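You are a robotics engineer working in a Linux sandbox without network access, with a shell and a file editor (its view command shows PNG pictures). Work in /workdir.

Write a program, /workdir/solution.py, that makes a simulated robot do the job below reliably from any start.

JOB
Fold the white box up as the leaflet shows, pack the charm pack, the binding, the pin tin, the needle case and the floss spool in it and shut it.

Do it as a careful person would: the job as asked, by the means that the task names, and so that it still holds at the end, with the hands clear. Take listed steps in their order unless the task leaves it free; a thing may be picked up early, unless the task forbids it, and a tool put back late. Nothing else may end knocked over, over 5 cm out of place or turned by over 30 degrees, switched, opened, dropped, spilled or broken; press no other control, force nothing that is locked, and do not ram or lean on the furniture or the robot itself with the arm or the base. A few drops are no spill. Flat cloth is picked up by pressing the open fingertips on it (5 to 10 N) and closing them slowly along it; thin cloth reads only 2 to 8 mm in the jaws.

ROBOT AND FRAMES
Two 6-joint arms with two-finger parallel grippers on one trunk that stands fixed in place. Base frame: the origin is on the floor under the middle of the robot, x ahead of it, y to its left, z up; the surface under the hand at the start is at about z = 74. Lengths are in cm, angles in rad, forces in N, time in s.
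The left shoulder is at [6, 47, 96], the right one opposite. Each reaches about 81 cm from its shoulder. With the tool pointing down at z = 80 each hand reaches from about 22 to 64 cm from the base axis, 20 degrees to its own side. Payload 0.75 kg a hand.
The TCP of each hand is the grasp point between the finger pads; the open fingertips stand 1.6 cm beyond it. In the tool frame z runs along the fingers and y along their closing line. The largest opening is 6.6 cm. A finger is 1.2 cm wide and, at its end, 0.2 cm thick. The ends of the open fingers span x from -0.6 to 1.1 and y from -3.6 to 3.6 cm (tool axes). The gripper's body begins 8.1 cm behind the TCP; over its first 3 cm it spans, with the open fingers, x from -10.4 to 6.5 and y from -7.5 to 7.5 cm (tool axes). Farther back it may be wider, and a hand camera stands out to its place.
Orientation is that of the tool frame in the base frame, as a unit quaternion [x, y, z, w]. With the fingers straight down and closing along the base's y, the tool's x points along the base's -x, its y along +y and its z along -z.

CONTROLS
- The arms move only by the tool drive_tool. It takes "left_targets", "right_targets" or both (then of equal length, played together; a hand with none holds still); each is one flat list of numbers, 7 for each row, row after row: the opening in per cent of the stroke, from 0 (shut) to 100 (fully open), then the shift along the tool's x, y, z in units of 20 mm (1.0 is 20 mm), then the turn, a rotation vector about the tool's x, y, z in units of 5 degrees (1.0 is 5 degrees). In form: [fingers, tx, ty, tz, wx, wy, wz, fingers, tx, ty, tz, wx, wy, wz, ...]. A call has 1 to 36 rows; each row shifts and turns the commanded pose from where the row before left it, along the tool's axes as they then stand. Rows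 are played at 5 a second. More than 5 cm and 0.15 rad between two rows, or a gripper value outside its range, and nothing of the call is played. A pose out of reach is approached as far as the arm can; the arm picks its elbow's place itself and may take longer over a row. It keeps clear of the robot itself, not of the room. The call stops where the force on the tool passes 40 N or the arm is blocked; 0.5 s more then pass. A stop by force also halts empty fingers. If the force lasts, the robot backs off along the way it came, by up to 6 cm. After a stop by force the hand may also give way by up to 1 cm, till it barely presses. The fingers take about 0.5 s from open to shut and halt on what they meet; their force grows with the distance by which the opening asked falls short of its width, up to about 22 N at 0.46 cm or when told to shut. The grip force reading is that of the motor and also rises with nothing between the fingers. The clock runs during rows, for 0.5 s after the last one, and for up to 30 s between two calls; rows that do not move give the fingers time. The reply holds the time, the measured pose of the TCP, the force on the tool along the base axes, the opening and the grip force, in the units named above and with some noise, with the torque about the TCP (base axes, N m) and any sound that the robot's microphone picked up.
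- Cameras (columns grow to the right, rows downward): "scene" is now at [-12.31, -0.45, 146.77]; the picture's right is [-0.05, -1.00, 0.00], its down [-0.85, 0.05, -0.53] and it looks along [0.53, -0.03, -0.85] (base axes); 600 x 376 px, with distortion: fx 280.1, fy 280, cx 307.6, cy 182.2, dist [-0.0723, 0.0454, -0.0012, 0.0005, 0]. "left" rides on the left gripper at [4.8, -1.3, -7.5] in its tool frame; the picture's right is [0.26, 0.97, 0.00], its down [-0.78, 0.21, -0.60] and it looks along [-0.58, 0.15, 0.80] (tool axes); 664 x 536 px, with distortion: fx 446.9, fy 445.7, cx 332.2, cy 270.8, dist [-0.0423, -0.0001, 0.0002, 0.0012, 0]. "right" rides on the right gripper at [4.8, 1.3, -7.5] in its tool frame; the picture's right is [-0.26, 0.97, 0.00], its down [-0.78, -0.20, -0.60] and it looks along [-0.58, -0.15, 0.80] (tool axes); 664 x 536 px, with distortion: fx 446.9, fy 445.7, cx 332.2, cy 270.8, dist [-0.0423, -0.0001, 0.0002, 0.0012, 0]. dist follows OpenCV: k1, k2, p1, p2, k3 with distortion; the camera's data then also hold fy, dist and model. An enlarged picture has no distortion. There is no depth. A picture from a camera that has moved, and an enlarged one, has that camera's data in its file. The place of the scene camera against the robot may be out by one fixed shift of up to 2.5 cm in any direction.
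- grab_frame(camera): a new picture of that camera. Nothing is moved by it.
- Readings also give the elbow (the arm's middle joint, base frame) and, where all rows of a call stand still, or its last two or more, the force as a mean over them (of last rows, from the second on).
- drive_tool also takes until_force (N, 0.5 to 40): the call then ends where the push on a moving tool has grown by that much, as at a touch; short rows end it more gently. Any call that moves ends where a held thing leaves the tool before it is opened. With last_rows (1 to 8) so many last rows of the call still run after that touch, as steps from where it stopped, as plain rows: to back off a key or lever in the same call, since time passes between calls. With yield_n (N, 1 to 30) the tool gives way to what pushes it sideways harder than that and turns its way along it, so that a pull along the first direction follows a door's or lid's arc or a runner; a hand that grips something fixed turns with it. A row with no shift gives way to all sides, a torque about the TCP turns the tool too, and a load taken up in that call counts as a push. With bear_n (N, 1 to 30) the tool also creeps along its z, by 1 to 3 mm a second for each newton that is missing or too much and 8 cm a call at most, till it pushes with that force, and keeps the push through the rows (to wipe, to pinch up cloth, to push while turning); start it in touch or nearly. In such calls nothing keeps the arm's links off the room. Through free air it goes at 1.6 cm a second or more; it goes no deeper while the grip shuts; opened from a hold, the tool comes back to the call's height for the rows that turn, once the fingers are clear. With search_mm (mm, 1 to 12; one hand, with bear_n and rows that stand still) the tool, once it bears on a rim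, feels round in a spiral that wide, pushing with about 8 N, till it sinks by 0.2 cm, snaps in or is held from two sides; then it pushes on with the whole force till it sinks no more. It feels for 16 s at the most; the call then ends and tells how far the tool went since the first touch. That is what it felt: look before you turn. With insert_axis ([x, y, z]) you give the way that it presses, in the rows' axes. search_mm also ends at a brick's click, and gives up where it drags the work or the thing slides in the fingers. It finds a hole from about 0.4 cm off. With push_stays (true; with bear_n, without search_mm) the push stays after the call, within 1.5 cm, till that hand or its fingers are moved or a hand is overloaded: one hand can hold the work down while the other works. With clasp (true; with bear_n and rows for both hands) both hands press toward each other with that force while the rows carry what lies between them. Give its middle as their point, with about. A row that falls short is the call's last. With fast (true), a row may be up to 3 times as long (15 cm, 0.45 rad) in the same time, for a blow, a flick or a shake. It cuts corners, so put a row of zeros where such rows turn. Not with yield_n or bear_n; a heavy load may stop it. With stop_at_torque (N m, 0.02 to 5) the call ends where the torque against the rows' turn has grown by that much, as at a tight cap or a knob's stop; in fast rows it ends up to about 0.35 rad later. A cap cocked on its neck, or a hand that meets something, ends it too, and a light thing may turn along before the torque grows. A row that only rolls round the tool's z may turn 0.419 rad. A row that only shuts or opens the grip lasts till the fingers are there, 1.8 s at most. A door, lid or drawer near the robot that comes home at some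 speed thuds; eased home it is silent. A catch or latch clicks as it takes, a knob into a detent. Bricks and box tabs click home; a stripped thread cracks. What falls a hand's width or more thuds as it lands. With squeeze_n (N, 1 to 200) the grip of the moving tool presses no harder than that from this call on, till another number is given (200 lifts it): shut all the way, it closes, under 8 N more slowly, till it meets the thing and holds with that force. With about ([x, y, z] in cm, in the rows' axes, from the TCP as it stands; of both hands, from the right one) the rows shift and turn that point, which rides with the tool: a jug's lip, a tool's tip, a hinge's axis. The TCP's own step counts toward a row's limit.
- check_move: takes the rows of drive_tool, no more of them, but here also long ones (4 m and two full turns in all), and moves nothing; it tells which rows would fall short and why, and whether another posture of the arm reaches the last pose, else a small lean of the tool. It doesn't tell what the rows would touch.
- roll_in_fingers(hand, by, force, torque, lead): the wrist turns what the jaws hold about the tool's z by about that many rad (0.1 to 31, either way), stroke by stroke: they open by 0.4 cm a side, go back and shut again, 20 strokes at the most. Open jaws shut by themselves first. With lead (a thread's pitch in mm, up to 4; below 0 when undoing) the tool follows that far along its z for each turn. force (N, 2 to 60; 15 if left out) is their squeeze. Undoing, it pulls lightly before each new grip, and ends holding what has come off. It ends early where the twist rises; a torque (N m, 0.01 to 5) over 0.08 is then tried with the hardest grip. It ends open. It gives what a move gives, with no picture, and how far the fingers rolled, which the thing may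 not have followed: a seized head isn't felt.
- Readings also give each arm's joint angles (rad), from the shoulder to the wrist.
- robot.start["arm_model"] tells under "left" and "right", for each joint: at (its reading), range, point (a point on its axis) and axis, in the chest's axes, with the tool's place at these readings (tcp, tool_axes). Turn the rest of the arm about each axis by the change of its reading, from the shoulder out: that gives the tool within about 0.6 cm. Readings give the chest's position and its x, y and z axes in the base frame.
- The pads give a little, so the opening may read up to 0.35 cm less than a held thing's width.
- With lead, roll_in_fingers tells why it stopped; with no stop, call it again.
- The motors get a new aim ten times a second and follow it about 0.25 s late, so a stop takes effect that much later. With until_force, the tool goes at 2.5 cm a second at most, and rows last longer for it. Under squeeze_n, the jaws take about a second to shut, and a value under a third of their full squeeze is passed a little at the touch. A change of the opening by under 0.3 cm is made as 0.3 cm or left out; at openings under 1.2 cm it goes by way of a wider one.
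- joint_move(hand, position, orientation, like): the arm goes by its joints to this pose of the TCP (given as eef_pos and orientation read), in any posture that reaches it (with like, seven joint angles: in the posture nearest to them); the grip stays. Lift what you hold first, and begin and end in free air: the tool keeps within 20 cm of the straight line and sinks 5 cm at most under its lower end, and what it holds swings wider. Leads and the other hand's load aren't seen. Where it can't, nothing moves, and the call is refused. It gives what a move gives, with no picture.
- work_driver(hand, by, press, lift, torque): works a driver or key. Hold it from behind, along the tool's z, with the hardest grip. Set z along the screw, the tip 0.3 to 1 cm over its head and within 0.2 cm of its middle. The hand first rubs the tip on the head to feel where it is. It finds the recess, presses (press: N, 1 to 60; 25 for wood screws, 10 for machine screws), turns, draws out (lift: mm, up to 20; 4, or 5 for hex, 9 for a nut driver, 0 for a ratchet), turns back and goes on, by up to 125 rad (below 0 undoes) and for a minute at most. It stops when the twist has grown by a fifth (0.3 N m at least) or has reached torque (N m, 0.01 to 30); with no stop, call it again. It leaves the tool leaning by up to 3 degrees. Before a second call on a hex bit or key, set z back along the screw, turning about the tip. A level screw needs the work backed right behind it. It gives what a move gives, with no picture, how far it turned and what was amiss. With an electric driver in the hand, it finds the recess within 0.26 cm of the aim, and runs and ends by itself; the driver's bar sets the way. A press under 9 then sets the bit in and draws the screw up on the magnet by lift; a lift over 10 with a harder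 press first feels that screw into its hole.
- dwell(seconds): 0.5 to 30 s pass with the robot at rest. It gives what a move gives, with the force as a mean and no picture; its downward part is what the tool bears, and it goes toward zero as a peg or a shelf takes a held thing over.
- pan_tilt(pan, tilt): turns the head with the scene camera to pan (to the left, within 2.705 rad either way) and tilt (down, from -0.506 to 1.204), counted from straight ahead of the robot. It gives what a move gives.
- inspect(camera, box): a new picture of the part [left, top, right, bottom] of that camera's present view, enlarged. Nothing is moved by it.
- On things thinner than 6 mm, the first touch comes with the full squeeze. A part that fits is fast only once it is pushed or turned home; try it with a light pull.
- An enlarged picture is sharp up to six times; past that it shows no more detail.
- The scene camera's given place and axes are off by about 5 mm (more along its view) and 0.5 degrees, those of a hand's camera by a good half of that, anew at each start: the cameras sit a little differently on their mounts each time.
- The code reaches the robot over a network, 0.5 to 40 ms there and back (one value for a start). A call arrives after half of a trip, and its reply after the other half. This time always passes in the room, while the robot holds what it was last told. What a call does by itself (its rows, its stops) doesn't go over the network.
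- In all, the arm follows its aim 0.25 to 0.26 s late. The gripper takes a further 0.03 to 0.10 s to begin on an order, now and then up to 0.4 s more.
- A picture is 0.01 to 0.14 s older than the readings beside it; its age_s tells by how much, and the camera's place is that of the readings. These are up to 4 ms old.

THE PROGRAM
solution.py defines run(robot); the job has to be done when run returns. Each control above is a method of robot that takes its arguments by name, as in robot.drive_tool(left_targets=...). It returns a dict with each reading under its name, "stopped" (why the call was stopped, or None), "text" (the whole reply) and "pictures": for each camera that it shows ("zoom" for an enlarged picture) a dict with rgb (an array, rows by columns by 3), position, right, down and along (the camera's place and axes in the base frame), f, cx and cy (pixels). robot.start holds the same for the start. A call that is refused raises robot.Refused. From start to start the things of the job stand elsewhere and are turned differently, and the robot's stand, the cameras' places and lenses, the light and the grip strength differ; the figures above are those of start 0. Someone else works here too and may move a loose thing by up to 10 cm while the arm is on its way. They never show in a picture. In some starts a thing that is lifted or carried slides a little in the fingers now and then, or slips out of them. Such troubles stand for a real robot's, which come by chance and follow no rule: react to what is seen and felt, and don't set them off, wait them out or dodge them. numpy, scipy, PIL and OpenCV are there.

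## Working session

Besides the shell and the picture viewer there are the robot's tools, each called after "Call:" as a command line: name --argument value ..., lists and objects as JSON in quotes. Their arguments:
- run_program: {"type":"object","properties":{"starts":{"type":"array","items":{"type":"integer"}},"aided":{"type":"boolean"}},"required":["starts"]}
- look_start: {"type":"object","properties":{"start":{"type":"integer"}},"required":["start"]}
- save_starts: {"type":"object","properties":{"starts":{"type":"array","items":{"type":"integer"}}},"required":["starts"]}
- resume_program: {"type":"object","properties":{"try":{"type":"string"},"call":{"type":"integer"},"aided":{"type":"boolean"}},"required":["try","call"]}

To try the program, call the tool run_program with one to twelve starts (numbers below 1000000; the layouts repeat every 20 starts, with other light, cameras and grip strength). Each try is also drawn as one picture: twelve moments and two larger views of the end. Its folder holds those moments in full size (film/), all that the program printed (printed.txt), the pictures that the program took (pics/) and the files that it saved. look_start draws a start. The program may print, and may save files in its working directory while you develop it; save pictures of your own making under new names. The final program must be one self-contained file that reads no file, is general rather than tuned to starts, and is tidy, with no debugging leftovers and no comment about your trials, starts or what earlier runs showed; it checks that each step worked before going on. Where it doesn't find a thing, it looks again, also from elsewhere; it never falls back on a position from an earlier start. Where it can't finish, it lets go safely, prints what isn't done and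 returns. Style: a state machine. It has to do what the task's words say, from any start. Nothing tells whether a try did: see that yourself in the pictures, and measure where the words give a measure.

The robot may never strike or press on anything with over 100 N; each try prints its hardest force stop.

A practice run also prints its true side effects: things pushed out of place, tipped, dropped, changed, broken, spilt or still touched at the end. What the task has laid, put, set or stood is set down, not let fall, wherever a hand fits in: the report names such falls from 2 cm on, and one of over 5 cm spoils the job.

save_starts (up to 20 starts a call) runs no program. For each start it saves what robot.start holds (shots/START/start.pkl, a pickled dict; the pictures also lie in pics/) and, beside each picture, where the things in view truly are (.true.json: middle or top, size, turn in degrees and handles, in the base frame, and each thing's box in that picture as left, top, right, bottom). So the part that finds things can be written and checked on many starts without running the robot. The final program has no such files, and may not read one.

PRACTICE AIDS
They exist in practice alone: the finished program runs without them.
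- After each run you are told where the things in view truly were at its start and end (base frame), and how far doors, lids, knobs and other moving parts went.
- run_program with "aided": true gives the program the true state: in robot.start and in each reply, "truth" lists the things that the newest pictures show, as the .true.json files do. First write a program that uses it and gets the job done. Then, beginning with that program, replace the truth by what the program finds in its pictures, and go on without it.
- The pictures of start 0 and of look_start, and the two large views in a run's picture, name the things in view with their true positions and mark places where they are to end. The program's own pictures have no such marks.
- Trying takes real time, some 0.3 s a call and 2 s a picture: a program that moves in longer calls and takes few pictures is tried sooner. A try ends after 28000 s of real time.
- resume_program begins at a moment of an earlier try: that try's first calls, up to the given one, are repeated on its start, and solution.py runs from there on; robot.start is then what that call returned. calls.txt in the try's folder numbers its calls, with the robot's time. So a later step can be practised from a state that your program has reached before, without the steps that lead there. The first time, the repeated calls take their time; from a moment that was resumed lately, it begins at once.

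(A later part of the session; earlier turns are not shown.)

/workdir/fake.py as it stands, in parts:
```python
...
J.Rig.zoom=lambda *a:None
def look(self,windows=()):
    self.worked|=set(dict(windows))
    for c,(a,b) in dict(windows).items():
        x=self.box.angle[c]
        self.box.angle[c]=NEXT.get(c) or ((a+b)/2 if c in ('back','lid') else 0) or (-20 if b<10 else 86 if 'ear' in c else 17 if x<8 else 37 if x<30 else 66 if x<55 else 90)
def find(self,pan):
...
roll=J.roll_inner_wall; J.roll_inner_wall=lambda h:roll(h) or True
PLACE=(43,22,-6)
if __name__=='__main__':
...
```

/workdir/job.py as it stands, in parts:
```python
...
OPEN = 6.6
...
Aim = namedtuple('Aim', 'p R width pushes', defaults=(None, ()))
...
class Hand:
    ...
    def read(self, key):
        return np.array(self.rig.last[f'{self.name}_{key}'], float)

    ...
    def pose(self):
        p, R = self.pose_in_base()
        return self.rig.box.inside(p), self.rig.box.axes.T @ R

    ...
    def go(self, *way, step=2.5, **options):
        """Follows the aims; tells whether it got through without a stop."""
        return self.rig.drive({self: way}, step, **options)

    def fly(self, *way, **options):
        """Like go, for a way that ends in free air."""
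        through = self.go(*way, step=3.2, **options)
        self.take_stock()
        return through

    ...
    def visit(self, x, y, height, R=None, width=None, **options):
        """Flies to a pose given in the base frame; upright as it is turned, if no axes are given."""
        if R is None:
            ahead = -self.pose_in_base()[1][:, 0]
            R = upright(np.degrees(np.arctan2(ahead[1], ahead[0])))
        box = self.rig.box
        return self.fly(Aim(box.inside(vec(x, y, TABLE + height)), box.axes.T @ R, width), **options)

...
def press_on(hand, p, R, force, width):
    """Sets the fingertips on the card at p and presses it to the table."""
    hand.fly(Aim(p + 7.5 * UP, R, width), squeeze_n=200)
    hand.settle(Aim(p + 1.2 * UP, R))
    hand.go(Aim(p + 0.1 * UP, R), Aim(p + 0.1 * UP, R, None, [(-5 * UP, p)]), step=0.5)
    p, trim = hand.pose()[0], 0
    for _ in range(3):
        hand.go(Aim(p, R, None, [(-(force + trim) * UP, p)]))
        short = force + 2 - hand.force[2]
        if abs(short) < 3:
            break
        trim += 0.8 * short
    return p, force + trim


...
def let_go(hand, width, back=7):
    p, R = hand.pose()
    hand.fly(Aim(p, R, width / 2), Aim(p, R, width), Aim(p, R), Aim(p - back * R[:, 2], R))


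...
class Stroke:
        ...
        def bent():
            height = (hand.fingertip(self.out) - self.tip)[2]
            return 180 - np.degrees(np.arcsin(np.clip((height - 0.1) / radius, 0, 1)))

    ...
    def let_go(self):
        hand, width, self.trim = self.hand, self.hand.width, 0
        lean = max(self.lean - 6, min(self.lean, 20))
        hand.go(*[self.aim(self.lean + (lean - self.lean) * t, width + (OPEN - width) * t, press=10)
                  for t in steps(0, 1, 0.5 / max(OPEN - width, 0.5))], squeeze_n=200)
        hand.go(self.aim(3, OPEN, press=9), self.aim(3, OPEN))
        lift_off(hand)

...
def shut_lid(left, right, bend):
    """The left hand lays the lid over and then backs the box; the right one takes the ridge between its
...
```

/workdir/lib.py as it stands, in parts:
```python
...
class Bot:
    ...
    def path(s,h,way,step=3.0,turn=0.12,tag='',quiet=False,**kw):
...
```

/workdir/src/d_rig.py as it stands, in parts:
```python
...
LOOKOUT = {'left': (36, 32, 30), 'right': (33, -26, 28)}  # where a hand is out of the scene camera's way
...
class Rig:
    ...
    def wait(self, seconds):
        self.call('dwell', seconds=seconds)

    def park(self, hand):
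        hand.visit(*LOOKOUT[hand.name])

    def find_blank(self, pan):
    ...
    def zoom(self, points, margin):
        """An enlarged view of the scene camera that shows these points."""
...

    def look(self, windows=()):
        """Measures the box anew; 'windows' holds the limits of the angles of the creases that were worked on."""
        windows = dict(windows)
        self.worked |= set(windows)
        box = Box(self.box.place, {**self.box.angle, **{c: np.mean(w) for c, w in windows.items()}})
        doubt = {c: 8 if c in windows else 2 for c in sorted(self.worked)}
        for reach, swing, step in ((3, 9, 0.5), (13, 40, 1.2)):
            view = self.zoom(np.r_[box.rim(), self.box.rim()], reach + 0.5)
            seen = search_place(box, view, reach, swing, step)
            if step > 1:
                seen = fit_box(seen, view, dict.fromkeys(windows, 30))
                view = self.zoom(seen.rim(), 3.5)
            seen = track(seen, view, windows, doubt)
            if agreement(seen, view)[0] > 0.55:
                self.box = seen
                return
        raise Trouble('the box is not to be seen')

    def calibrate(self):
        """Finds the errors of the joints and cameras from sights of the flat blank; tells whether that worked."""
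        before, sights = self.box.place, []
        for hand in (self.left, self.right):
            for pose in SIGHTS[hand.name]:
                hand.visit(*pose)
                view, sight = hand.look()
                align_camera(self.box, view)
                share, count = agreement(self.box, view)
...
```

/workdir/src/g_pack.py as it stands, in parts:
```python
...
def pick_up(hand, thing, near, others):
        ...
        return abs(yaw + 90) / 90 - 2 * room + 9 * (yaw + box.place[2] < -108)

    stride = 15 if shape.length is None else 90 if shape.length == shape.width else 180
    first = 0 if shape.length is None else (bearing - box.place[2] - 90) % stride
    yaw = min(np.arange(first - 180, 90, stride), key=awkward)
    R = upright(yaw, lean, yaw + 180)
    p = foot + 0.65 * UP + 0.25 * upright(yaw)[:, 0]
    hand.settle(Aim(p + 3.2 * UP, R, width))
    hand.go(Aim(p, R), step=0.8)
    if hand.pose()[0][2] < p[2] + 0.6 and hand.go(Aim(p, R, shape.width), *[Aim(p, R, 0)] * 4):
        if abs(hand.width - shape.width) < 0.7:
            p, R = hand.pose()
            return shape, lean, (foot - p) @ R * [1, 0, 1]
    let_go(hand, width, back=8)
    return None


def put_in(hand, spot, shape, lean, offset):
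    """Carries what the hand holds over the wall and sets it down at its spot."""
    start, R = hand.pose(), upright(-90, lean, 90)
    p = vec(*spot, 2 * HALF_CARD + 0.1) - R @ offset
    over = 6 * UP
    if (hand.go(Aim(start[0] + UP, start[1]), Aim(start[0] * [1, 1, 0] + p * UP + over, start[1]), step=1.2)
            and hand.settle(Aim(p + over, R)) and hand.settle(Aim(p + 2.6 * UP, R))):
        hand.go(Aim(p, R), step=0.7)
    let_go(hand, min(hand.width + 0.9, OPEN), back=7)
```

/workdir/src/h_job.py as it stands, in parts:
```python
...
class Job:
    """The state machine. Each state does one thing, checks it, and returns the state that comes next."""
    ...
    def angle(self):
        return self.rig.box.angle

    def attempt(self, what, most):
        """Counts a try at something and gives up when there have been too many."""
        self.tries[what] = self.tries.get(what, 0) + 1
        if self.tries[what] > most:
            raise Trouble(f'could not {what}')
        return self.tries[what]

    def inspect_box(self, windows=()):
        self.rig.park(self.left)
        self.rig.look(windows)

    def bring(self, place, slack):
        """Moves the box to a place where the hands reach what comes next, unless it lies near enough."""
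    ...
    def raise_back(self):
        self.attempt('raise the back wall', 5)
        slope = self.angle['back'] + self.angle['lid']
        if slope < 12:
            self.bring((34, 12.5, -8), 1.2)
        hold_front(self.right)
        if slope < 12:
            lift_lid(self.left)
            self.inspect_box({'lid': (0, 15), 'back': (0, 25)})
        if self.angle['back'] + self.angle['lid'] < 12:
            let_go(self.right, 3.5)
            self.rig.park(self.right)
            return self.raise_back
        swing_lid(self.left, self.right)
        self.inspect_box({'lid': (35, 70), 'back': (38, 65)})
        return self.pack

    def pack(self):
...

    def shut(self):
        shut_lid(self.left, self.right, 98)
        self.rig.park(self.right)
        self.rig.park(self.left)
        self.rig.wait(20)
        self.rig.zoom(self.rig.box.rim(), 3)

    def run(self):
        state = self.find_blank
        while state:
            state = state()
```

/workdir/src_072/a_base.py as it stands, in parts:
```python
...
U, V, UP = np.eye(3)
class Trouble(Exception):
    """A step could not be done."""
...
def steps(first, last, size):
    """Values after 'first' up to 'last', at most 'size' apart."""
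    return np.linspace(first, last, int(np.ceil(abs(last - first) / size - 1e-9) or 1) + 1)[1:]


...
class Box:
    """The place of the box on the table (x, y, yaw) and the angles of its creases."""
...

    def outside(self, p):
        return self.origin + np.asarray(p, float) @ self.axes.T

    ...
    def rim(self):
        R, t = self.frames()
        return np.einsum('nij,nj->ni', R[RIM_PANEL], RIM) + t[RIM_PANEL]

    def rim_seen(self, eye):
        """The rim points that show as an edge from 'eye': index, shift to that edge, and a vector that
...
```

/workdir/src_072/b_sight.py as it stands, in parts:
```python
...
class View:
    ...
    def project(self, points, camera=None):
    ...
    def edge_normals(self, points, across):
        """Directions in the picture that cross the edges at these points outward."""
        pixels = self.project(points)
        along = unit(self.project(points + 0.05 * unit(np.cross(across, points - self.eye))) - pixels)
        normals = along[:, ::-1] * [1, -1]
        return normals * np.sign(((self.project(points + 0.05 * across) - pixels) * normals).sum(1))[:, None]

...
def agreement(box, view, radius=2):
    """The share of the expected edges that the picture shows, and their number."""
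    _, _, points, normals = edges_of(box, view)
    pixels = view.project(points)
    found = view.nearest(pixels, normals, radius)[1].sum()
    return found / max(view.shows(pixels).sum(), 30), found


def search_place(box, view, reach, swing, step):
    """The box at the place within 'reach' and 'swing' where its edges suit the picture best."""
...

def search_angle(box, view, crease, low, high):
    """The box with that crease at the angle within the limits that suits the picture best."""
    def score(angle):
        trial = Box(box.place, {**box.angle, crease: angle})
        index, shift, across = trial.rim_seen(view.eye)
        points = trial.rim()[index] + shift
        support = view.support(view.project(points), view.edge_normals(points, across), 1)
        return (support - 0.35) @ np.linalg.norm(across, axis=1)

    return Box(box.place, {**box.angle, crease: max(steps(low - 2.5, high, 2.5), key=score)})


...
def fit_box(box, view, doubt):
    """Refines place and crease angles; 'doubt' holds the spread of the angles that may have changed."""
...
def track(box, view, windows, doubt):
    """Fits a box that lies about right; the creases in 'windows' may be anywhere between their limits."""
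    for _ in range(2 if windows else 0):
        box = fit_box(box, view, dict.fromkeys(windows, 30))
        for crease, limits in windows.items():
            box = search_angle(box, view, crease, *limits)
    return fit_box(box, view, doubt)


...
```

```bash
cd /workdir && python3 show.py 078 637 730 | cut -c1-150 | head -75; ls runs/078_start1/pics | tail -3
```

```text
##### 078_start1
[637] pack r p=[4.6 -39.6 28.1] e=[-0. 0. 0.1] F=[-5 -6 -4] w=2.53 g=0 | box[33.8 13.6 -8.] LF=90 Ls=90 Fw=90 Wt=81 Iw=98 LB=87 RF=90 Rs=90 Bw=51 LW=9
 LOOK 0.2s place=[34. 13.9 -8.1] err=[0.17 0.32 -0.08] Bw=53(+2) Fw=91(+1) Iw=100(+2) LB=85(-2) LF=87(-3) Ls=90(-0) LW=97(-2) Lid=44(-1) RB=85(-2) RF=
[640] views inspect | 
 # needl[2.6 -21.5] floss[7.1 -28.5] pin t[11.4 -19.5] charm[21.5 -19.6] bindi[16.8 -27.3]
[641] pick_up r p=[21.6 -20.4 10.8] e=[0.1 0.1 0.1] F=[-12 -11 -1] w=6.6 g=0 | 
 # score 0.76 foot [52.5 -8.5 75.] bearing -90 lean 30
[643] pick_up r p=[21.8 -19.4 4.6] e=[0.3 -0. -0.] F=[2 2 4] w=6.6 g=0 | 
[644] pick_up r p=[21.3 -19.3 4.3] e=[-0.2 0. -0.3] F=[6 5 -1] w=6.6 g=0 | 
[645] pick_up r p=[21.3 -19.4 4.6] e=[-0.1 -0. -0.1] F=[-3 -2 -4] w=6.6 g=0 | 
[646] pick_up r p=[21.6 -19.1 1.9] e=[0.1 0.3 0.4] F=[-11 -8 4] w=6.6 g=0 | 
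[647] pick_up r p=[21.8 -19. 1.9] e=[0.3 0.3 0.4] F=[-9 -8 2] w=5.38 g=24 | 
[648] put_in r p=[21.9 -18.9 7.2] e=[0.1 0.1 -0.3] F=[5 5 -5] w=5.38 g=25 | 
[649] put_in r p=[-3.5 3.5 6.9] e=[0.1 0.2 -0.6] F=[-5 -21 1] w=5.38 g=25 | 
[650] put_in r p=[-3.5 3.4 6.9] e=[0.1 0. -0.5] F=[6 24 -3] w=5.38 g=24 | 
[651] put_in r p=[-3.6 3.3 7.4] e=[0. -0. -0.] F=[6 24 -4] w=5.38 g=25 | 
[652] put_in r p=[-3.4 3.5 4.9] e=[0.2 0.2 0.9] F=[1 3 2] w=5.38 g=25 | 
[653] put_in r p=[-3.6 3.2 3.6] e=[0. -0.1 -0.5] F=[-3 -9 3] w=5.38 g=24 | 
[654] put_in r p=[-3.8 3.2 3.5] e=[-0.2 -0.2 -0.5] F=[1 4 -3] w=5.38 g=24 | 
[655] put_in r p=[-3.6 3.6 2.5] e=[0. 0.2 1.] F=[-5 -20 3] w=5.38 g=24 | 
[656] let_go r p=[-3.3 -0. 9.] e=[0.3 -0. 0.4] F=[4 17 -3] w=6.28 g=0 | 
== pack @656
[657] pack r p=[4.7 -39.8 28.2] e=[0. -0.1 0.2] F=[5 7 2] w=6.28 g=0 | 
 LOOK 0.1s place=[34. 13.9 -8.1] err=[0.17 0.32 -0.07] Bw=53(+3) Fw=90(+1) Iw=100(+2) LB=85(-2) LF=87(-3) Ls=90(+0) LW=97(-3) Lid=43(-2) RB=85(-2) RF=
[660] views inspect | 
 # needl[2.6 -21.5] floss[7.1 -28.5] pin t[11.4 -19.5] charm[-3.9 2.8] bindi[16.8 -27.3]
[661] pick_up r p=[16.5 -28.2 10.7] e=[-0.3 -0. 0.] F=[-8 -6 1] w=6.6 g=0 | 
 # score 0.95 foot [46.87 -15.54 74.8] bearing 0 lean 36
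[663] pick_up r p=[17. -27. 4.6] e=[0.1 0.1 -0.] F=[2 1 4] w=6.6 g=0 | 
[664] pick_up r p=[16.8 -27.1 1.6] e=[-0.1 -0. 0.1] F=[2 2 3] w=6.6 g=0 | 
[665] pick_up r p=[16.7 -27.1 1.5] e=[-0.2 -0. 0.] F=[-3 -1 4] w=4.76 g=25 | 
[666] put_in r p=[16.5 -27.6 6.8] e=[-0.2 -0.5 -0.3] F=[-1 0 -6] w=4.76 g=25 | 
[667] put_in r p=[3.5 2.8 6.6] e=[-0.2 -0.1 -0.5] F=[-8 -19 2] w=4.76 g=25 | 
[668] put_in r p=[4.2 2.4 6.1] e=[0.5 -0.4 -0.9] F=[9 22 -5] w=4.76 g=24 | 
[669] put_in r p=[3.5 3. 7.3] e=[-0.2 0.2 0.3] F=[-2 -5 -4] w=4.76 g=25 | 
[670] put_in r p=[3.8 3. 4.4] e=[0.1 0.2 0.7] F=[1 4 3] w=4.76 g=25 | 
[671] put_in r p=[3.7 2.7 3.4] e=[-0. -0.2 -0.3] F=[-6 -13 3] w=4.76 g=25 | 
[672] put_in r p=[3.8 2.8 3.5] e=[0.1 -0.1 -0.2] F=[-6 -14 0] w=4.76 g=25 | 
[673] put_in r p=[3.8 3. 1.6] e=[0.1 0.2 0.5] F=[-8 -17 4] w=4.76 g=25 | 
[674] let_go r p=[3.7 -0.9 7.1] e=[-0.1 0.2 -0.1] F=[8 17 -4] w=5.66 g=0 | 
== pack @674
[675] pack r p=[4.7 -40.1 28.5] e=[0. -0.4 0.5] F=[5 6 3] w=5.66 g=0 | 
 LOOK 0.1s place=[34. 13.9 -8.1] err=[0.17 0.32 -0.07] Bw=53(+3) Fw=90(+0) Iw=100(+2) LB=85(-2) LF=87(-3) Ls=90(+0) LW=97(-3) Lid=43(-2) RB=85(-2) RF=
[678] views inspect | 
 # needl[2.6 -21.5] floss[7.1 -28.5] pin t[11.4 -19.5] charm[-3.9 2.8] bindi[3.5 2.6]
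[679] pick_up r p=[11. -20.8 10.1] e=[-0.4 -0.4 -0.5] F=[-7 -9 2] w=6.55 g=0 | 
 # score 1.00 foot [42.5 -7.17 74.9] bearing 0 lean 12
[681] pick_up r p=[11.4 -19.1 4.8] e=[-0. 0.3 0.1] F=[-6 -10 2] w=6.55 g=0 | 
[682] pick_up r p=[11.7 -19.3 4.8] e=[0.3 0.2 0.1] F=[5 8 -1] w=6.55 g=0 | 
[683] pick_up r p=[11.3 -19.8 4.1] e=[-0.1 -0.3 -0.6] F=[8 10 -3] w=6.55 g=0 | 
[684] pick_up r p=[11.5 -19.2 1.9] e=[0. 0.3 0.5] F=[-7 -10 3] w=6.55 g=0 | 
[685] pick_up r p=[11.4 -19. 1.9] e=[0. 0.5 0.4] F=[-5 -8 2] w=4.6 g=25 | 
[686] put_in r p=[11.3 -18.9 7.4] e=[-0.1 0.1 -0.1] F=[0 -2 -5] w=4.6 g=25 | 
[687] put_in r p=[-4.5 -3. 7.6] e=[-0.1 -0.2 0.1] F=[-6 -20 0] w=4.6 g=26 | 
[688] put_in r p=[-4.1 -2.9 3.6] e=[0.3 -0.1 -0.5] F=[-6 -21 1] w=4.6 g=25 | 
[689] put_in r p=[-4.4 -2.6 3.9] e=[0. 0.2 -0.2] F=[6 23 -4] w=4.6 g=25 | 
[690] put_in r p=[-4.5 -2.6 2.3] e=[-0.1 0.2 0.8] F=[1 3 3] w=4.6 g=25 | 
[691] let_go r p=[-4.4 -4.2 9.4] e=[0. -0. 0.2] F=[5 18 -2] w=5.5 g=0 | 
== pack @691
[692] pack r p=[4.4 -39.8 28.5] e=[-0.2 -0.1 0.5] F=[6 7 2] w=5.5 g=0 | 
 LOOK 0.1s place=[34. 13.9 -8.1] err=[0.17 0.32 -0.06] Bw=54(+3) Fw=89(-0) Iw=100(+2) LB=85(-2) LF=87(-3) Ls=90(+0) LW=96(-3) Lid=43(-2) RB=85(-2) RF=
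[695] views inspect | 
 # needl[2.6 -21.5] floss[7.1 -28.5] pin t[-5. -3.4] charm[-3.9 2.8] bindi[3.5 2.6]
[696] pick_up r p=[2.2 -22.9 10.4] e=[-0.4 -0.5 -0.2] F=[-5 -7 1] w=6.6 g=0 | 
 # score 0.98 foot [33.42 -7.92 75.] bearing -11 lean 20
[698] pick_up r p=[2.7 -21.3 4.7] e=[0.2 0.1 0.1] F=[2 2 3] w=4.78 g=0 | 
[699] pick_up r p=[2.4 -21.5 1.2] e=[-0.2 -0. -0.3] F=[0 -1 4] w=4.78 g=0 | 
[700] pick_up r p=[2.3 -21.4 1.2] e=[-0.2 0.1 -0.3] F=[-1 -4 3] w=2.65 g=25 | 
[701] put_in r p=[2.2 -21.4 6.4] e=[-0.1 -0. -0.4] F=[0 -1 -6] w=2.65 g=24 | 
[702] put_in r p=[5.2 -3. 6.2] e=[-0.1 0.3 -0.6] F=[-8 -18 1] w=2.65 g=25 | 
[703] put_in r p=[5.5 -3.5 6.2] e=[0.2 -0.2 -0.6] F=[10 22 -2] w=2.65 g=24 | 
[704] put_in r p=[5.3 -3.5 6.7] e=[-0. -0.2 -0.1] F=[10 22 -4] w=2.65 g=25 | 
[705] put_in r p=[5.2 -2.9 4.6] e=[-0.1 0.4 1.2] F=[-3 -6 3] w=2.65 g=24 | 
[706] put_in r p=[5.3 -3.4 3.] e=[-0. -0.1 -0.4] F=[0 3 3] w=2.65 g=24 | 
[707] put_in r p=[5.4 -3.6 2.9] e=[0.1 -0.3 -0.5] F=[-1 -1 -2] w=2.65 g=25 | 
793_zoom.png
794_zoom.json
794_zoom.png
```

View /workdir/runs/078_start1/pics/794_zoom.png

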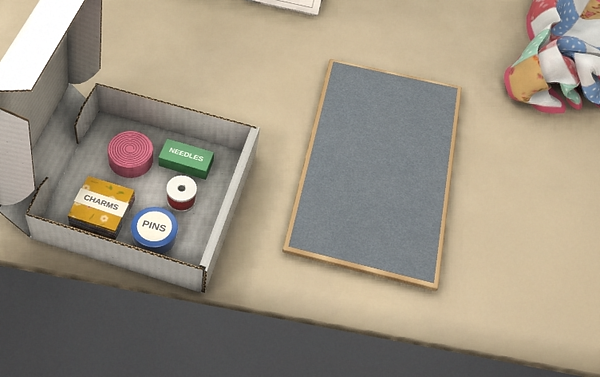

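```bash
cd /workdir && python3 - <<'EOF'
def sub(f,a,b):
    s=open(f).read(); assert a in s,(f,a); open(f,'w').write(s.replace(a,b,1))
sub('src/b_sight.py','''def search_angle(box, view, crease, low, high):
    """The box with that crease at the angle within the limits that suits the picture best."""
    def score(angle):
        trial = Box(box.place, {**box.angle, crease: angle})
        index, shift, across = trial.rim_seen(view.eye)
        points = trial.rim()[index] + shift
        support = view.support(view.project(points), view.edge_normals(points, across), 1)
        return (support - 0.35) @ np.linalg.norm(across, axis=1)

    return Box(box.place, {**box.angle, crease: max(steps(low - 2.5, high, 2.5), key=score)})
''','''def likeliest(boxes, view):
    """The one of these boxes that suits the picture best."""
    def score(box):
        index, shift, across = box.rim_seen(view.eye)
        points = box.rim()[index] + shift
        support = view.support(view.project(points), view.edge_normals(points, across), 1)
        return (support - 0.35) @ np.linalg.norm(across, axis=1)

    return max(boxes, key=score)
''')
sub('src/b_sight.py','''        for crease, limits in windows.items():
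            box = search_angle(box, view, crease, *limits)
''','''        for crease, (low, high) in windows.items():
            box = likeliest([box.bent({crease: angle}) for angle in steps(low - 2.5, high, 2.5)], view)
''')
sub('src/a_base.py','''    def outside(self, p):''','''    def bent(self, angles):
        return Box(self.place, {**self.angle, **angles})

    def outside(self, p):''')
s=open('src/d_rig.py').read()
a=s.index('    def look(self, windows=()):'); b=s.index('    def calibrate')
s=s[:a]+'''    def look(self, *cases):
        """Measures the box anew. Each case that may have come about holds the limits of the angles of the creases
        that were worked on."""
        cases = cases or [{}]
        self.worked.update(*cases)
        doubt = {c: 8 if any(c in case for case in cases) else 2 for c in sorted(self.worked)}
        boxes = [self.box.bent({c: np.mean(limits) for c, limits in case.items()}) for case in cases]
        for reach, swing, step in ((3, 9, 0.5), (13, 40, 1.2)):
            view = self.zoom(np.vstack([box.rim() for box in (self.box, *boxes)]), reach + 0.5)
            seen = [search_place(box, view, reach, swing, step) for box in boxes]
            if step > 1:
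                seen = [fit_box(box, view, dict.fromkeys(case, 30)) for box, case in zip(seen, cases)]
                view = self.zoom(np.vstack([box.rim() for box in seen]), 3.5)
            seen = likeliest([track(box, view, case, doubt) for box, case in zip(seen, cases)], view)
            if agreement(seen, view)[0] > 0.55:
                self.box = seen
                return
        raise Trouble('the box is not to be seen')

'''+s[b:]
s=s.replace('''        hand.visit(*LOOKOUT[hand.name])
''','''        for _ in range(3):
            if hand.visit(*LOOKOUT[hand.name]):
                return
            p, R = hand.pose()
            hand.fly(Aim(p + np.clip(20 - p[2], 1, 8) * UP, R, OPEN))
''')
open('src/d_rig.py','w').write(s)
sub('src/h_job.py','''    def inspect_box(self, windows=()):
        self.rig.park(self.left)
        self.rig.look(windows)
''','''    def inspect_box(self, *cases):
        self.rig.park(self.left)
        self.rig.look(*cases)
''')
s=open('src/h_job.py').read()
a=s.index('    def shut(self):')
s=s[:a]+'''    def shut(self):
        self.attempt('shut the lid', 4)
        shut_lid(self.left, self.right, 98)
        self.rig.park(self.right)
        self.rig.park(self.left)
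        self.rig.wait(20)
        self.rig.look({'back': (84, 92), 'lid': (75, 95)}, {'back': (50, 80), 'lid': (40, 70)})
        return None if self.angle['back'] + self.angle['lid'] > 174 else self.shut

    def give_up(self):
        for hand in (self.left, self.right):
            if hand.pose()[0][2] < 8:
                let_go(hand, min(hand.width + 2, OPEN))
            self.rig.park(hand)

    def run(self):
        state = self.find_blank
        try:
            while state:
                state = state()
            print('The box is folded, packed and shut.')
        except (Trouble, self.rig.robot.Refused) as trouble:
            print(f'Not done, from the step {state.__name__} on: {trouble}')
            self.give_up()


def run(robot):
    Job(robot).run()
'''
s=s.replace("self.bring((34, 12.5, -8), 1.2)","self.bring((34.8, 11.8, -6), 1.2)")
s=s.replace("""        self.inspect_box({'lid': (35, 70), 'back': (38, 65)})
        return self.pack
""","""        self.inspect_box({'lid': (35, 70), 'back': (38, 65)}, {'lid': (0, 30), 'back': (0, 40)})
        return self.pack if self.angle['back'] + self.angle['lid'] > 80 else self.raise_back
""")
open('src/h_job.py','w').write(s)
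sub('src/g_pack.py','''        hand.go(Aim(p, R), step=0.7)
''','''        hand.go(Aim(p, R), *[Aim(p, R, None, [(-4 * UP, p)])] * 3, step=0.7)
''')
sub('src/g_pack.py','''    hand.go(Aim(p, R), step=0.8)
''','''    hand.go(*[Aim(p, R)] * 3, step=0.8)
''')
sub('fake.py','''def look(self,windows=()):
''','''def look(self,windows=(),*other):
''')
sub('fake.py',"PLACE=(43","J.Job.pack=lambda s:s.shut\nPLACE=(43")
sub('fake.py',"((a+b)/2 if c in","((a+b)/2+1 if c in")
EOF
python3 build.py; python3 fake.py
```

```text
Traceback (most recent call last):
  File "/workdir/dev.py", line 91, in run
    log(f'== {name} @{D.n}'); s=getattr(job,name)(); name=s and s.__name__
                                ~~~~~~~^^^^^^^^^^
AttributeError: 'Job' object has no attribute '<lambda>'

FAILED AttributeError("'Job' object has no attribute '<lambda>'")
<lambda> 583 [0. 0. 0.] 
sim time 1054.2000000000023
```

```bash
cd /workdir && sed -i 's/^J.Job.pack=lambda s:s.shut/def pack(s): return s.shut\nJ.Job.pack=pack/' fake.py && python3 fake.py; cat > solution.py <<'EOF'
import sys; sys.path.insert(0,'/workdir')
import dev
def run(robot): dev.run(robot)
EOF
```

```text
None 609 [0. 0. 0.] 
sim time 1127.8000000000025
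```

Call:
run_program --starts '[0,2,4,5]' --aided true

```text
start 0: the program ran to its end; ended at 1233 s after 685 calls; force stops 2, the hardest at 41 N; side effects: none; picture: runs/079_start0/film.png
truly, at the start (base frame, cm): white box middle [43.1, 22.2, 74.1], turned -6.0 degrees; charm pack middle [52.4, -8.8, 75.7], turned -86.0 degrees; white box inside top [43.1, 22.4, 74.3], turned -6.0 degrees; binding middle [47.4, -16.4, 75.9], turned -90.0 degrees; pin tin middle [42.4, -8.4, 75.7], turned -90.0 degrees; needle case middle [33.4, -10.0, 75.6], turned -96.0 degrees; floss spool middle [37.9, -16.9, 76.0], turned -90.0 degrees; white box left side middle [31.6, 23.5, 74.1], turned to 0.0 degrees (shut 90.0, open 0.0); white box front wall middle [41.8, 10.2, 74.1], turned to -0.0 degrees (shut 90.0, open 0.0); white box wall top middle [41.5, 7.5, 74.1], turned to -0.0 degrees (shut 90.0, open 0.0); white box left front ear middle [30.3, 11.3, 74.1], turned to -0.0 degrees (shut 90.0, open 0.0); white box back wall middle [44.5, 34.2, 74.1], turned to -0.0 degrees (shut 90.0, open 0.0); white box right side middle [54.6, 20.9, 74.1], turned to 0.0 degrees (shut 90.0, open 0.0); white box inner wall middle [41.2, 4.8, 74.1], turned to 0.0 degrees (shut 90.0, open 0.0); white box left back ear middle [33.0, 35.4, 74.1], turned to 0.0 degrees (shut 90.0, open 0.0); white box right front ear middle [53.2, 8.8, 74.1], turned to -0.0 degrees (shut 90.0, open 0.0)
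truly, at the end (base frame, cm): white box middle [35.3, 12.6, 74.1], turned -7.0 degrees; charm pack middle [32.1, 16.0, 75.2], turned -97.0 degrees; white box inside top [35.3, 12.7, 74.3], turned -7.0 degrees; pin tin middle [30.7, 9.7, 75.2], turned -89.0 degrees; needle case middle [39.9, 8.8, 75.1], turned -97.0 degrees; white box back wall middle [36.4, 22.3, 76.6], turned to 87.5 degrees (shut 90.0, open 0.0); white box lid middle [35.4, 13.3, 78.7], turned to 94.0 degrees (shut 90.0, open 0.0); kit box parts board middle [43.4, -12.4, 74.4], turned -90.0 degrees; white box left lid wing middle [26.8, 14.0, 76.8], turned to 94.4 degrees (shut 90.0, open 0.0); white box right lid wing middle [43.7, 12.0, 76.8], turned to 98.6 degrees (shut 90.0, open 0.0); white box left side middle [26.2, 13.6, 76.6], turned to 90.5 degrees (shut 90.0, open 0.0); white box right side middle [44.4, 11.5, 76.6], turned to 89.6 degrees (shut 90.0, open 0.0); white box wall top middle [34.2, 3.3, 79.0], turned to 79.8 degrees (shut 90.0, open 0.0); white box lid flap middle [34.3, 4.1, 76.5], turned to 85.7 degrees (shut 90.0, open 0.0); white box front wall middle [34.2, 2.9, 76.6], turned to 89.5 degrees (shut 90.0, open 0.0); white box inner wall middle [34.3, 3.6, 76.7], turned to 99.2 degrees (shut 90.0, open 0.0)
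truly, parts that move: white box left side turns from 90 (shut) to 0 (open) degrees: 0 at the start, 0 to 156.1 on the way, 90.5 at the end; white box front wall turns from 90 (shut) to 0 (open) degrees: -0 at the start, -0.8 to 90.6 on the way, 89.5 at the end; white box wall top turns from 90 (shut) to 0 (open) degrees: -0 at the start, -0.2 to 97.1 on the way, 79.8 at the end; white box left front ear turns from 90 (shut) to 0 (open) degrees: -0 at the start, -58.2 to 146.6 on the way, 89.6 at the end; white box back wall turns from 90 (shut) to 0 (open) degrees: -0 at the start, -1.1 to 87.5 on the way, 87.5 at the end; white box right side turns from 90 (shut) to 0 (open) degrees: 0 at the start, 0 to 149.7 on the way, 89.6 at the end; white box inner wall turns from 90 (shut) to 0 (open) degrees: 0 at the start, -0.3 to 109.6 on the way, 99.2 at the end; white box left back ear turns from 90 (shut) to 0 (open) degrees: 0 at the start, -58.6 to 142 on the way, 89.5 at the end
None 685 [35.3 12.6 -6.6] Ls=90 Fw=90 Wt=80 LF=90 Bw=88 Rs=90 Iw=99 LB=90 RF=90 LW=94 Lid=94 RB=89 RW=99 Tk=86

start 2: the program ran to its end; ended at 1280 s after 726 calls; force stops 2, the hardest at 43 N; side effects: none; picture: runs/079_start2/film.png
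truly, at the start (base frame, cm): white box middle [42.6, 18.3, 74.1], turned -7.0 degrees; charm pack middle [53.4, -6.6, 75.7], turned -77.0 degrees; white box inside top [42.7, 18.5, 74.3], turned -7.0 degrees; binding middle [49.6, -14.8, 75.9], turned -81.0 degrees; pin tin middle [43.4, -7.6, 75.7], turned -81.0 degrees; needle case middle [34.8, -10.4, 75.6], turned -87.0 degrees; floss spool middle [40.3, -16.7, 76.0], turned -81.0 degrees; white box left side middle [31.2, 19.7, 74.1], turned to 0.0 degrees (shut 90.0, open 0.0); white box left front ear middle [29.8, 7.5, 74.1], turned to -0.0 degrees (shut 90.0, open 0.0); white box front wall middle [41.3, 6.3, 74.1], turned to -0.0 degrees (shut 90.0, open 0.0); white box wall top middle [40.9, 3.6, 74.1], turned to -0.0 degrees (shut 90.0, open 0.0); kit box parts board middle [45.0, -11.4, 74.4], turned -81.0 degrees; white box inner wall middle [40.6, 0.9, 74.1], turned to 0.0 degrees (shut 90.0, open 0.0); white box left back ear middle [32.6, 31.6, 74.1], turned to 0.0 degrees (shut 90.0, open 0.0); white box back wall middle [44.0, 30.3, 74.1], turned to -0.0 degrees (shut 90.0, open 0.0); white box right side middle [54.1, 17.0, 74.1], turned to 0.0 degrees (shut 90.0, open 0.0)
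truly, at the end (base frame, cm): white box middle [35.1, 13.5, 74.1], turned -6.0 degrees; charm pack middle [32.1, 17.6, 75.2], turned -98.0 degrees; white box inside top [35.2, 13.6, 74.3], turned -6.0 degrees; pin tin middle [30.5, 11.4, 75.2], turned -82.0 degrees; needle case middle [40.0, 10.2, 75.1], turned -97.0 degrees; floss spool middle [35.9, 9.5, 75.5], turned -88.0 degrees; white box back wall middle [36.2, 23.2, 76.6], turned to 87.3 degrees (shut 90.0, open 0.0); white box right back ear middle [42.5, 22.1, 76.5], turned to 89.5 degrees (shut 90.0, open 0.0); white box lid middle [35.2, 14.2, 79.2], turned to 91.4 degrees (shut 90.0, open 0.0); white box left lid wing middle [26.6, 14.7, 77.3], turned to 92.3 degrees (shut 90.0, open 0.0); white box right lid wing middle [43.5, 12.9, 77.3], turned to 99.3 degrees (shut 90.0, open 0.0); white box left side middle [26.0, 14.4, 76.6], turned to 89.8 degrees (shut 90.0, open 0.0); kit box parts board middle [45.1, -11.6, 74.4], turned -82.0 degrees; white box right side middle [44.2, 12.5, 76.6], turned to 90.9 degrees (shut 90.0, open 0.0); white box wall top middle [34.2, 4.2, 79.0], turned to 79.7 degrees (shut 90.0, open 0.0); white box lid flap middle [34.2, 5.0, 77.4], turned to 88.0 degrees (shut 90.0, open 0.0)
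truly, parts that move: white box left side turns from 90 (shut) to 0 (open) degrees: 0 at the start, 0 to 158.3 on the way, 89.8 at the end; white box left front ear turns from 90 (shut) to 0 (open) degrees: -0 at the start, -65.5 to 146.9 on the way, 89.6 at the end; white box front wall turns from 90 (shut) to 0 (open) degrees: -0 at the start, -6.1 to 90.6 on the way, 89.5 at the end; white box wall top turns from 90 (shut) to 0 (open) degrees: -0 at the start, -0.8 to 97.5 on the way, 79.7 at the end; white box inner wall turns from 90 (shut) to 0 (open) degrees: 0 at the start, 0 to 109.6 on the way, 99.3 at the end; white box left back ear turns from 90 (shut) to 0 (open) degrees: 0 at the start, -66 to 145.1 on the way, 89.4 at the end; white box back wall turns from 90 (shut) to 0 (open) degrees: -0 at the start, -1.1 to 87.3 on the way, 87.3 at the end; white box right side turns from 90 (shut) to 0 (open) degrees: 0 at the start, 0 to 148.9 on the way, 90.9 at the end
None 726 [35.1 13.5 -6. ] Ls=90 LF=90 Fw=90 Wt=80 Iw=99 LB=89 Bw=87 Rs=91 RF=90 LW=92 Lid=91 RB=90 RW=99 Tk=88

start 4: the program ran to its end; ended at 1390 s after 764 calls; force stops 3, the hardest at 45 N; side effects: none; picture: runs/079_start4/film.png
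truly, at the start (base frame, cm): white box middle [43.8, 21.2, 74.1], turned 20.0 degrees; charm pack middle [50.6, -9.0, 75.7], turned -86.0 degrees; white box inside top [43.7, 21.4, 74.3], turned 20.0 degrees; binding middle [45.6, -16.5, 75.9], turned -90.0 degrees; pin tin middle [40.6, -8.5, 75.7], turned -90.0 degrees; needle case middle [31.6, -10.0, 75.6], turned -96.0 degrees; floss spool middle [36.1, -17.0, 76.0], turned -90.0 degrees; white box left side middle [32.9, 17.2, 74.1], turned to 0.0 degrees (shut 90.0, open 0.0); kit box parts board middle [41.6, -12.5, 74.4], turned -90.0 degrees; white box left back ear middle [28.8, 28.5, 74.1], turned to 0.0 degrees (shut 90.0, open 0.0); white box back wall middle [39.6, 32.5, 74.1], turned to -0.0 degrees (shut 90.0, open 0.0); white box left front ear middle [37.2, 5.7, 74.1], turned to -0.0 degrees (shut 90.0, open 0.0); white box front wall middle [48.0, 9.9, 74.1], turned to -0.0 degrees (shut 90.0, open 0.0); white box wall top middle [49.0, 7.4, 74.1], turned to -0.0 degrees (shut 90.0, open 0.0); white box right side middle [54.6, 25.3, 74.1], turned to 0.0 degrees (shut 90.0, open 0.0); white box inner wall middle [49.9, 4.8, 74.1], turned to 0.0 degrees (shut 90.0, open 0.0)
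truly, at the end (base frame, cm): white box middle [34.5, 13.1, 74.1], turned -7.0 degrees; white box inside top [34.5, 13.2, 74.3], turned -7.0 degrees; binding middle [38.5, 15.6, 75.4], turned -91.0 degrees; pin tin middle [29.7, 10.4, 75.2], turned -91.0 degrees; needle case middle [39.0, 9.1, 75.1], turned -97.0 degrees; floss spool middle [34.8, 8.9, 75.5], turned -91.0 degrees; white box back wall middle [35.7, 22.8, 76.6], turned to 87.7 degrees (shut 90.0, open 0.0); white box lid middle [34.6, 13.8, 78.8], turned to 93.1 degrees (shut 90.0, open 0.0); kit box parts board middle [41.6, -12.5, 74.4], turned -90.0 degrees; white box left lid wing middle [26.2, 14.4, 77.0], turned to 99.3 degrees (shut 90.0, open 0.0); white box right lid wing middle [43.0, 12.5, 77.0], turned to 97.1 degrees (shut 90.0, open 0.0); white box left side middle [25.4, 14.1, 76.6], turned to 89.3 degrees (shut 90.0, open 0.0); white box right side middle [43.6, 12.0, 76.6], turned to 89.3 degrees (shut 90.0, open 0.0); white box wall top middle [33.4, 3.8, 79.0], turned to 81.5 degrees (shut 90.0, open 0.0); white box lid flap middle [33.5, 4.6, 76.7], turned to 86.7 degrees (shut 90.0, open 0.0); white box inner wall middle [33.5, 4.2, 76.7], turned to 97.6 degrees (shut 90.0, open 0.0)
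truly, parts that move: white box left side turns from 90 (shut) to 0 (open) degrees: 0 at the start, 0 to 159.2 on the way, 89.3 at the end; white box left back ear turns from 90 (shut) to 0 (open) degrees: 0 at the start, -68.5 to 147.3 on the way, 89.7 at the end; white box back wall turns from 90 (shut) to 0 (open) degrees: -0 at the start, -1.9 to 88.4 on the way, 87.7 at the end; white box left front ear turns from 90 (shut) to 0 (open) degrees: -0 at the start, -68.1 to 148 on the way, 89.6 at the end; white box front wall turns from 90 (shut) to 0 (open) degrees: -0 at the start, -7 to 90.6 on the way, 89.5 at the end; white box wall top turns from 90 (shut) to 0 (open) degrees: -0 at the start, -0.8 to 97.9 on the way, 81.5 at the end; white box right side turns from 90 (shut) to 0 (open) degrees: 0 at the start, 0 to 160.8 on the way, 89.3 at the end; white box inner wall turns from 90 (shut) to 0 (open) degrees: 0 at the start, -0.1 to 103.5 on the way, 97.6 at the end
None 764 [34.5 13.1 -6.6] Ls=89 LB=90 Bw=88 LF=90 Fw=90 Wt=82 Rs=89 Iw=98 RB=90 Lid=93 LW=99 RW=97 RF=90 Tk=87

start 5: the program ran to its end; ended at 1349 s after 756 calls; force stops 1, the hardest at 40 N; side effects: none; picture: runs/079_start5/film.png
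truly, at the start (base frame, cm): white box middle [41.9, 21.8, 74.1], turned 20.0 degrees; charm pack middle [52.1, -7.3, 75.7], turned -86.0 degrees; white box inside top [41.8, 21.9, 74.3], turned 20.0 degrees; binding middle [47.1, -14.8, 75.9], turned -90.0 degrees; pin tin middle [42.1, -6.8, 75.7], turned -90.0 degrees; needle case middle [33.1, -8.3, 75.6], turned -96.0 degrees; floss spool middle [37.6, -15.3, 76.0], turned -90.0 degrees; white box left side middle [31.0, 17.9, 74.1], turned to 0.0 degrees (shut 90.0, open 0.0); kit box parts board middle [43.1, -10.8, 74.4], turned -90.0 degrees; white box left front ear middle [35.1, 6.4, 74.1], turned to -0.0 degrees (shut 90.0, open 0.0); white box left back ear middle [26.9, 29.2, 74.1], turned to 0.0 degrees (shut 90.0, open 0.0); white box front wall middle [45.9, 10.4, 74.1], turned to -0.0 degrees (shut 90.0, open 0.0); white box wall top middle [46.8, 7.8, 74.1], turned to -0.0 degrees (shut 90.0, open 0.0); white box back wall middle [37.8, 33.1, 74.1], turned to -0.0 degrees (shut 90.0, open 0.0); white box inner wall middle [47.7, 5.3, 74.1], turned to 0.0 degrees (shut 90.0, open 0.0); white box right side middle [52.8, 25.7, 74.1], turned to 0.0 degrees (shut 90.0, open 0.0)
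truly, at the end (base frame, cm): white box middle [34.1, 13.9, 74.1], turned -8.0 degrees; white box inside top [34.1, 14.0, 74.3], turned -8.0 degrees; binding middle [37.7, 16.1, 75.4], turned -97.0 degrees; pin tin middle [29.3, 11.5, 75.2], turned -89.0 degrees; needle case middle [38.6, 10.2, 75.1], turned -98.0 degrees; floss spool middle [34.6, 9.8, 75.5], turned -90.0 degrees; white box back wall middle [35.5, 23.5, 76.6], turned to 87.4 degrees (shut 90.0, open 0.0); white box lid middle [34.2, 14.6, 79.0], turned to 92.5 degrees (shut 90.0, open 0.0); white box left lid wing middle [25.6, 15.4, 77.1], turned to 92.2 degrees (shut 90.0, open 0.0); white box right lid wing middle [42.4, 13.1, 77.1], turned to 100.2 degrees (shut 90.0, open 0.0); kit box parts board middle [43.1, -10.8, 74.4], turned -90.0 degrees; white box left side middle [25.0, 15.1, 76.6], turned to 89.2 degrees (shut 90.0, open 0.0); white box right side middle [43.2, 12.6, 76.6], turned to 89.2 degrees (shut 90.0, open 0.0); white box wall top middle [32.8, 4.6, 79.0], turned to 77.8 degrees (shut 90.0, open 0.0); white box lid flap middle [32.9, 5.4, 77.0], turned to 87.1 degrees (shut 90.0, open 0.0); white box inner wall middle [32.8, 5.0, 76.7], turned to 101.2 degrees (shut 90.0, open 0.0)
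truly, parts that move: white box left side turns from 90 (shut) to 0 (open) degrees: 0 at the start, 0 to 148.4 on the way, 89.2 at the end; white box left front ear turns from 90 (shut) to 0 (open) degrees: -0 at the start, -29 to 147.2 on the way, 89.6 at the end; white box left back ear turns from 90 (shut) to 0 (open) degrees: 0 at the start, -29.7 to 172 on the way, 89.8 at the end; white box front wall turns from 90 (shut) to 0 (open) degrees: -0 at the start, -1.5 to 90.6 on the way, 89.5 at the end; white box wall top turns from 90 (shut) to 0 (open) degrees: -0 at the start, -0.8 to 96 on the way, 77.8 at the end; white box back wall turns from 90 (shut) to 0 (open) degrees: -0 at the start, -2 to 90.5 on the way, 87.4 at the end; white box inner wall turns from 90 (shut) to 0 (open) degrees: 0 at the start, -0.1 to 109.4 on the way, 101.2 at the end; white box right side turns from 90 (shut) to 0 (open) degrees: 0 at the start, 0 to 155 on the way, 89.2 at the end
None 756 [34.1 13.9 -7.9] Ls=89 LF=90 LB=90 Fw=90 Wt=78 Bw=87 Iw=101 Rs=89 Lid=92 RB=89 LW=92 RW=100 RF=90 Tk=87
```

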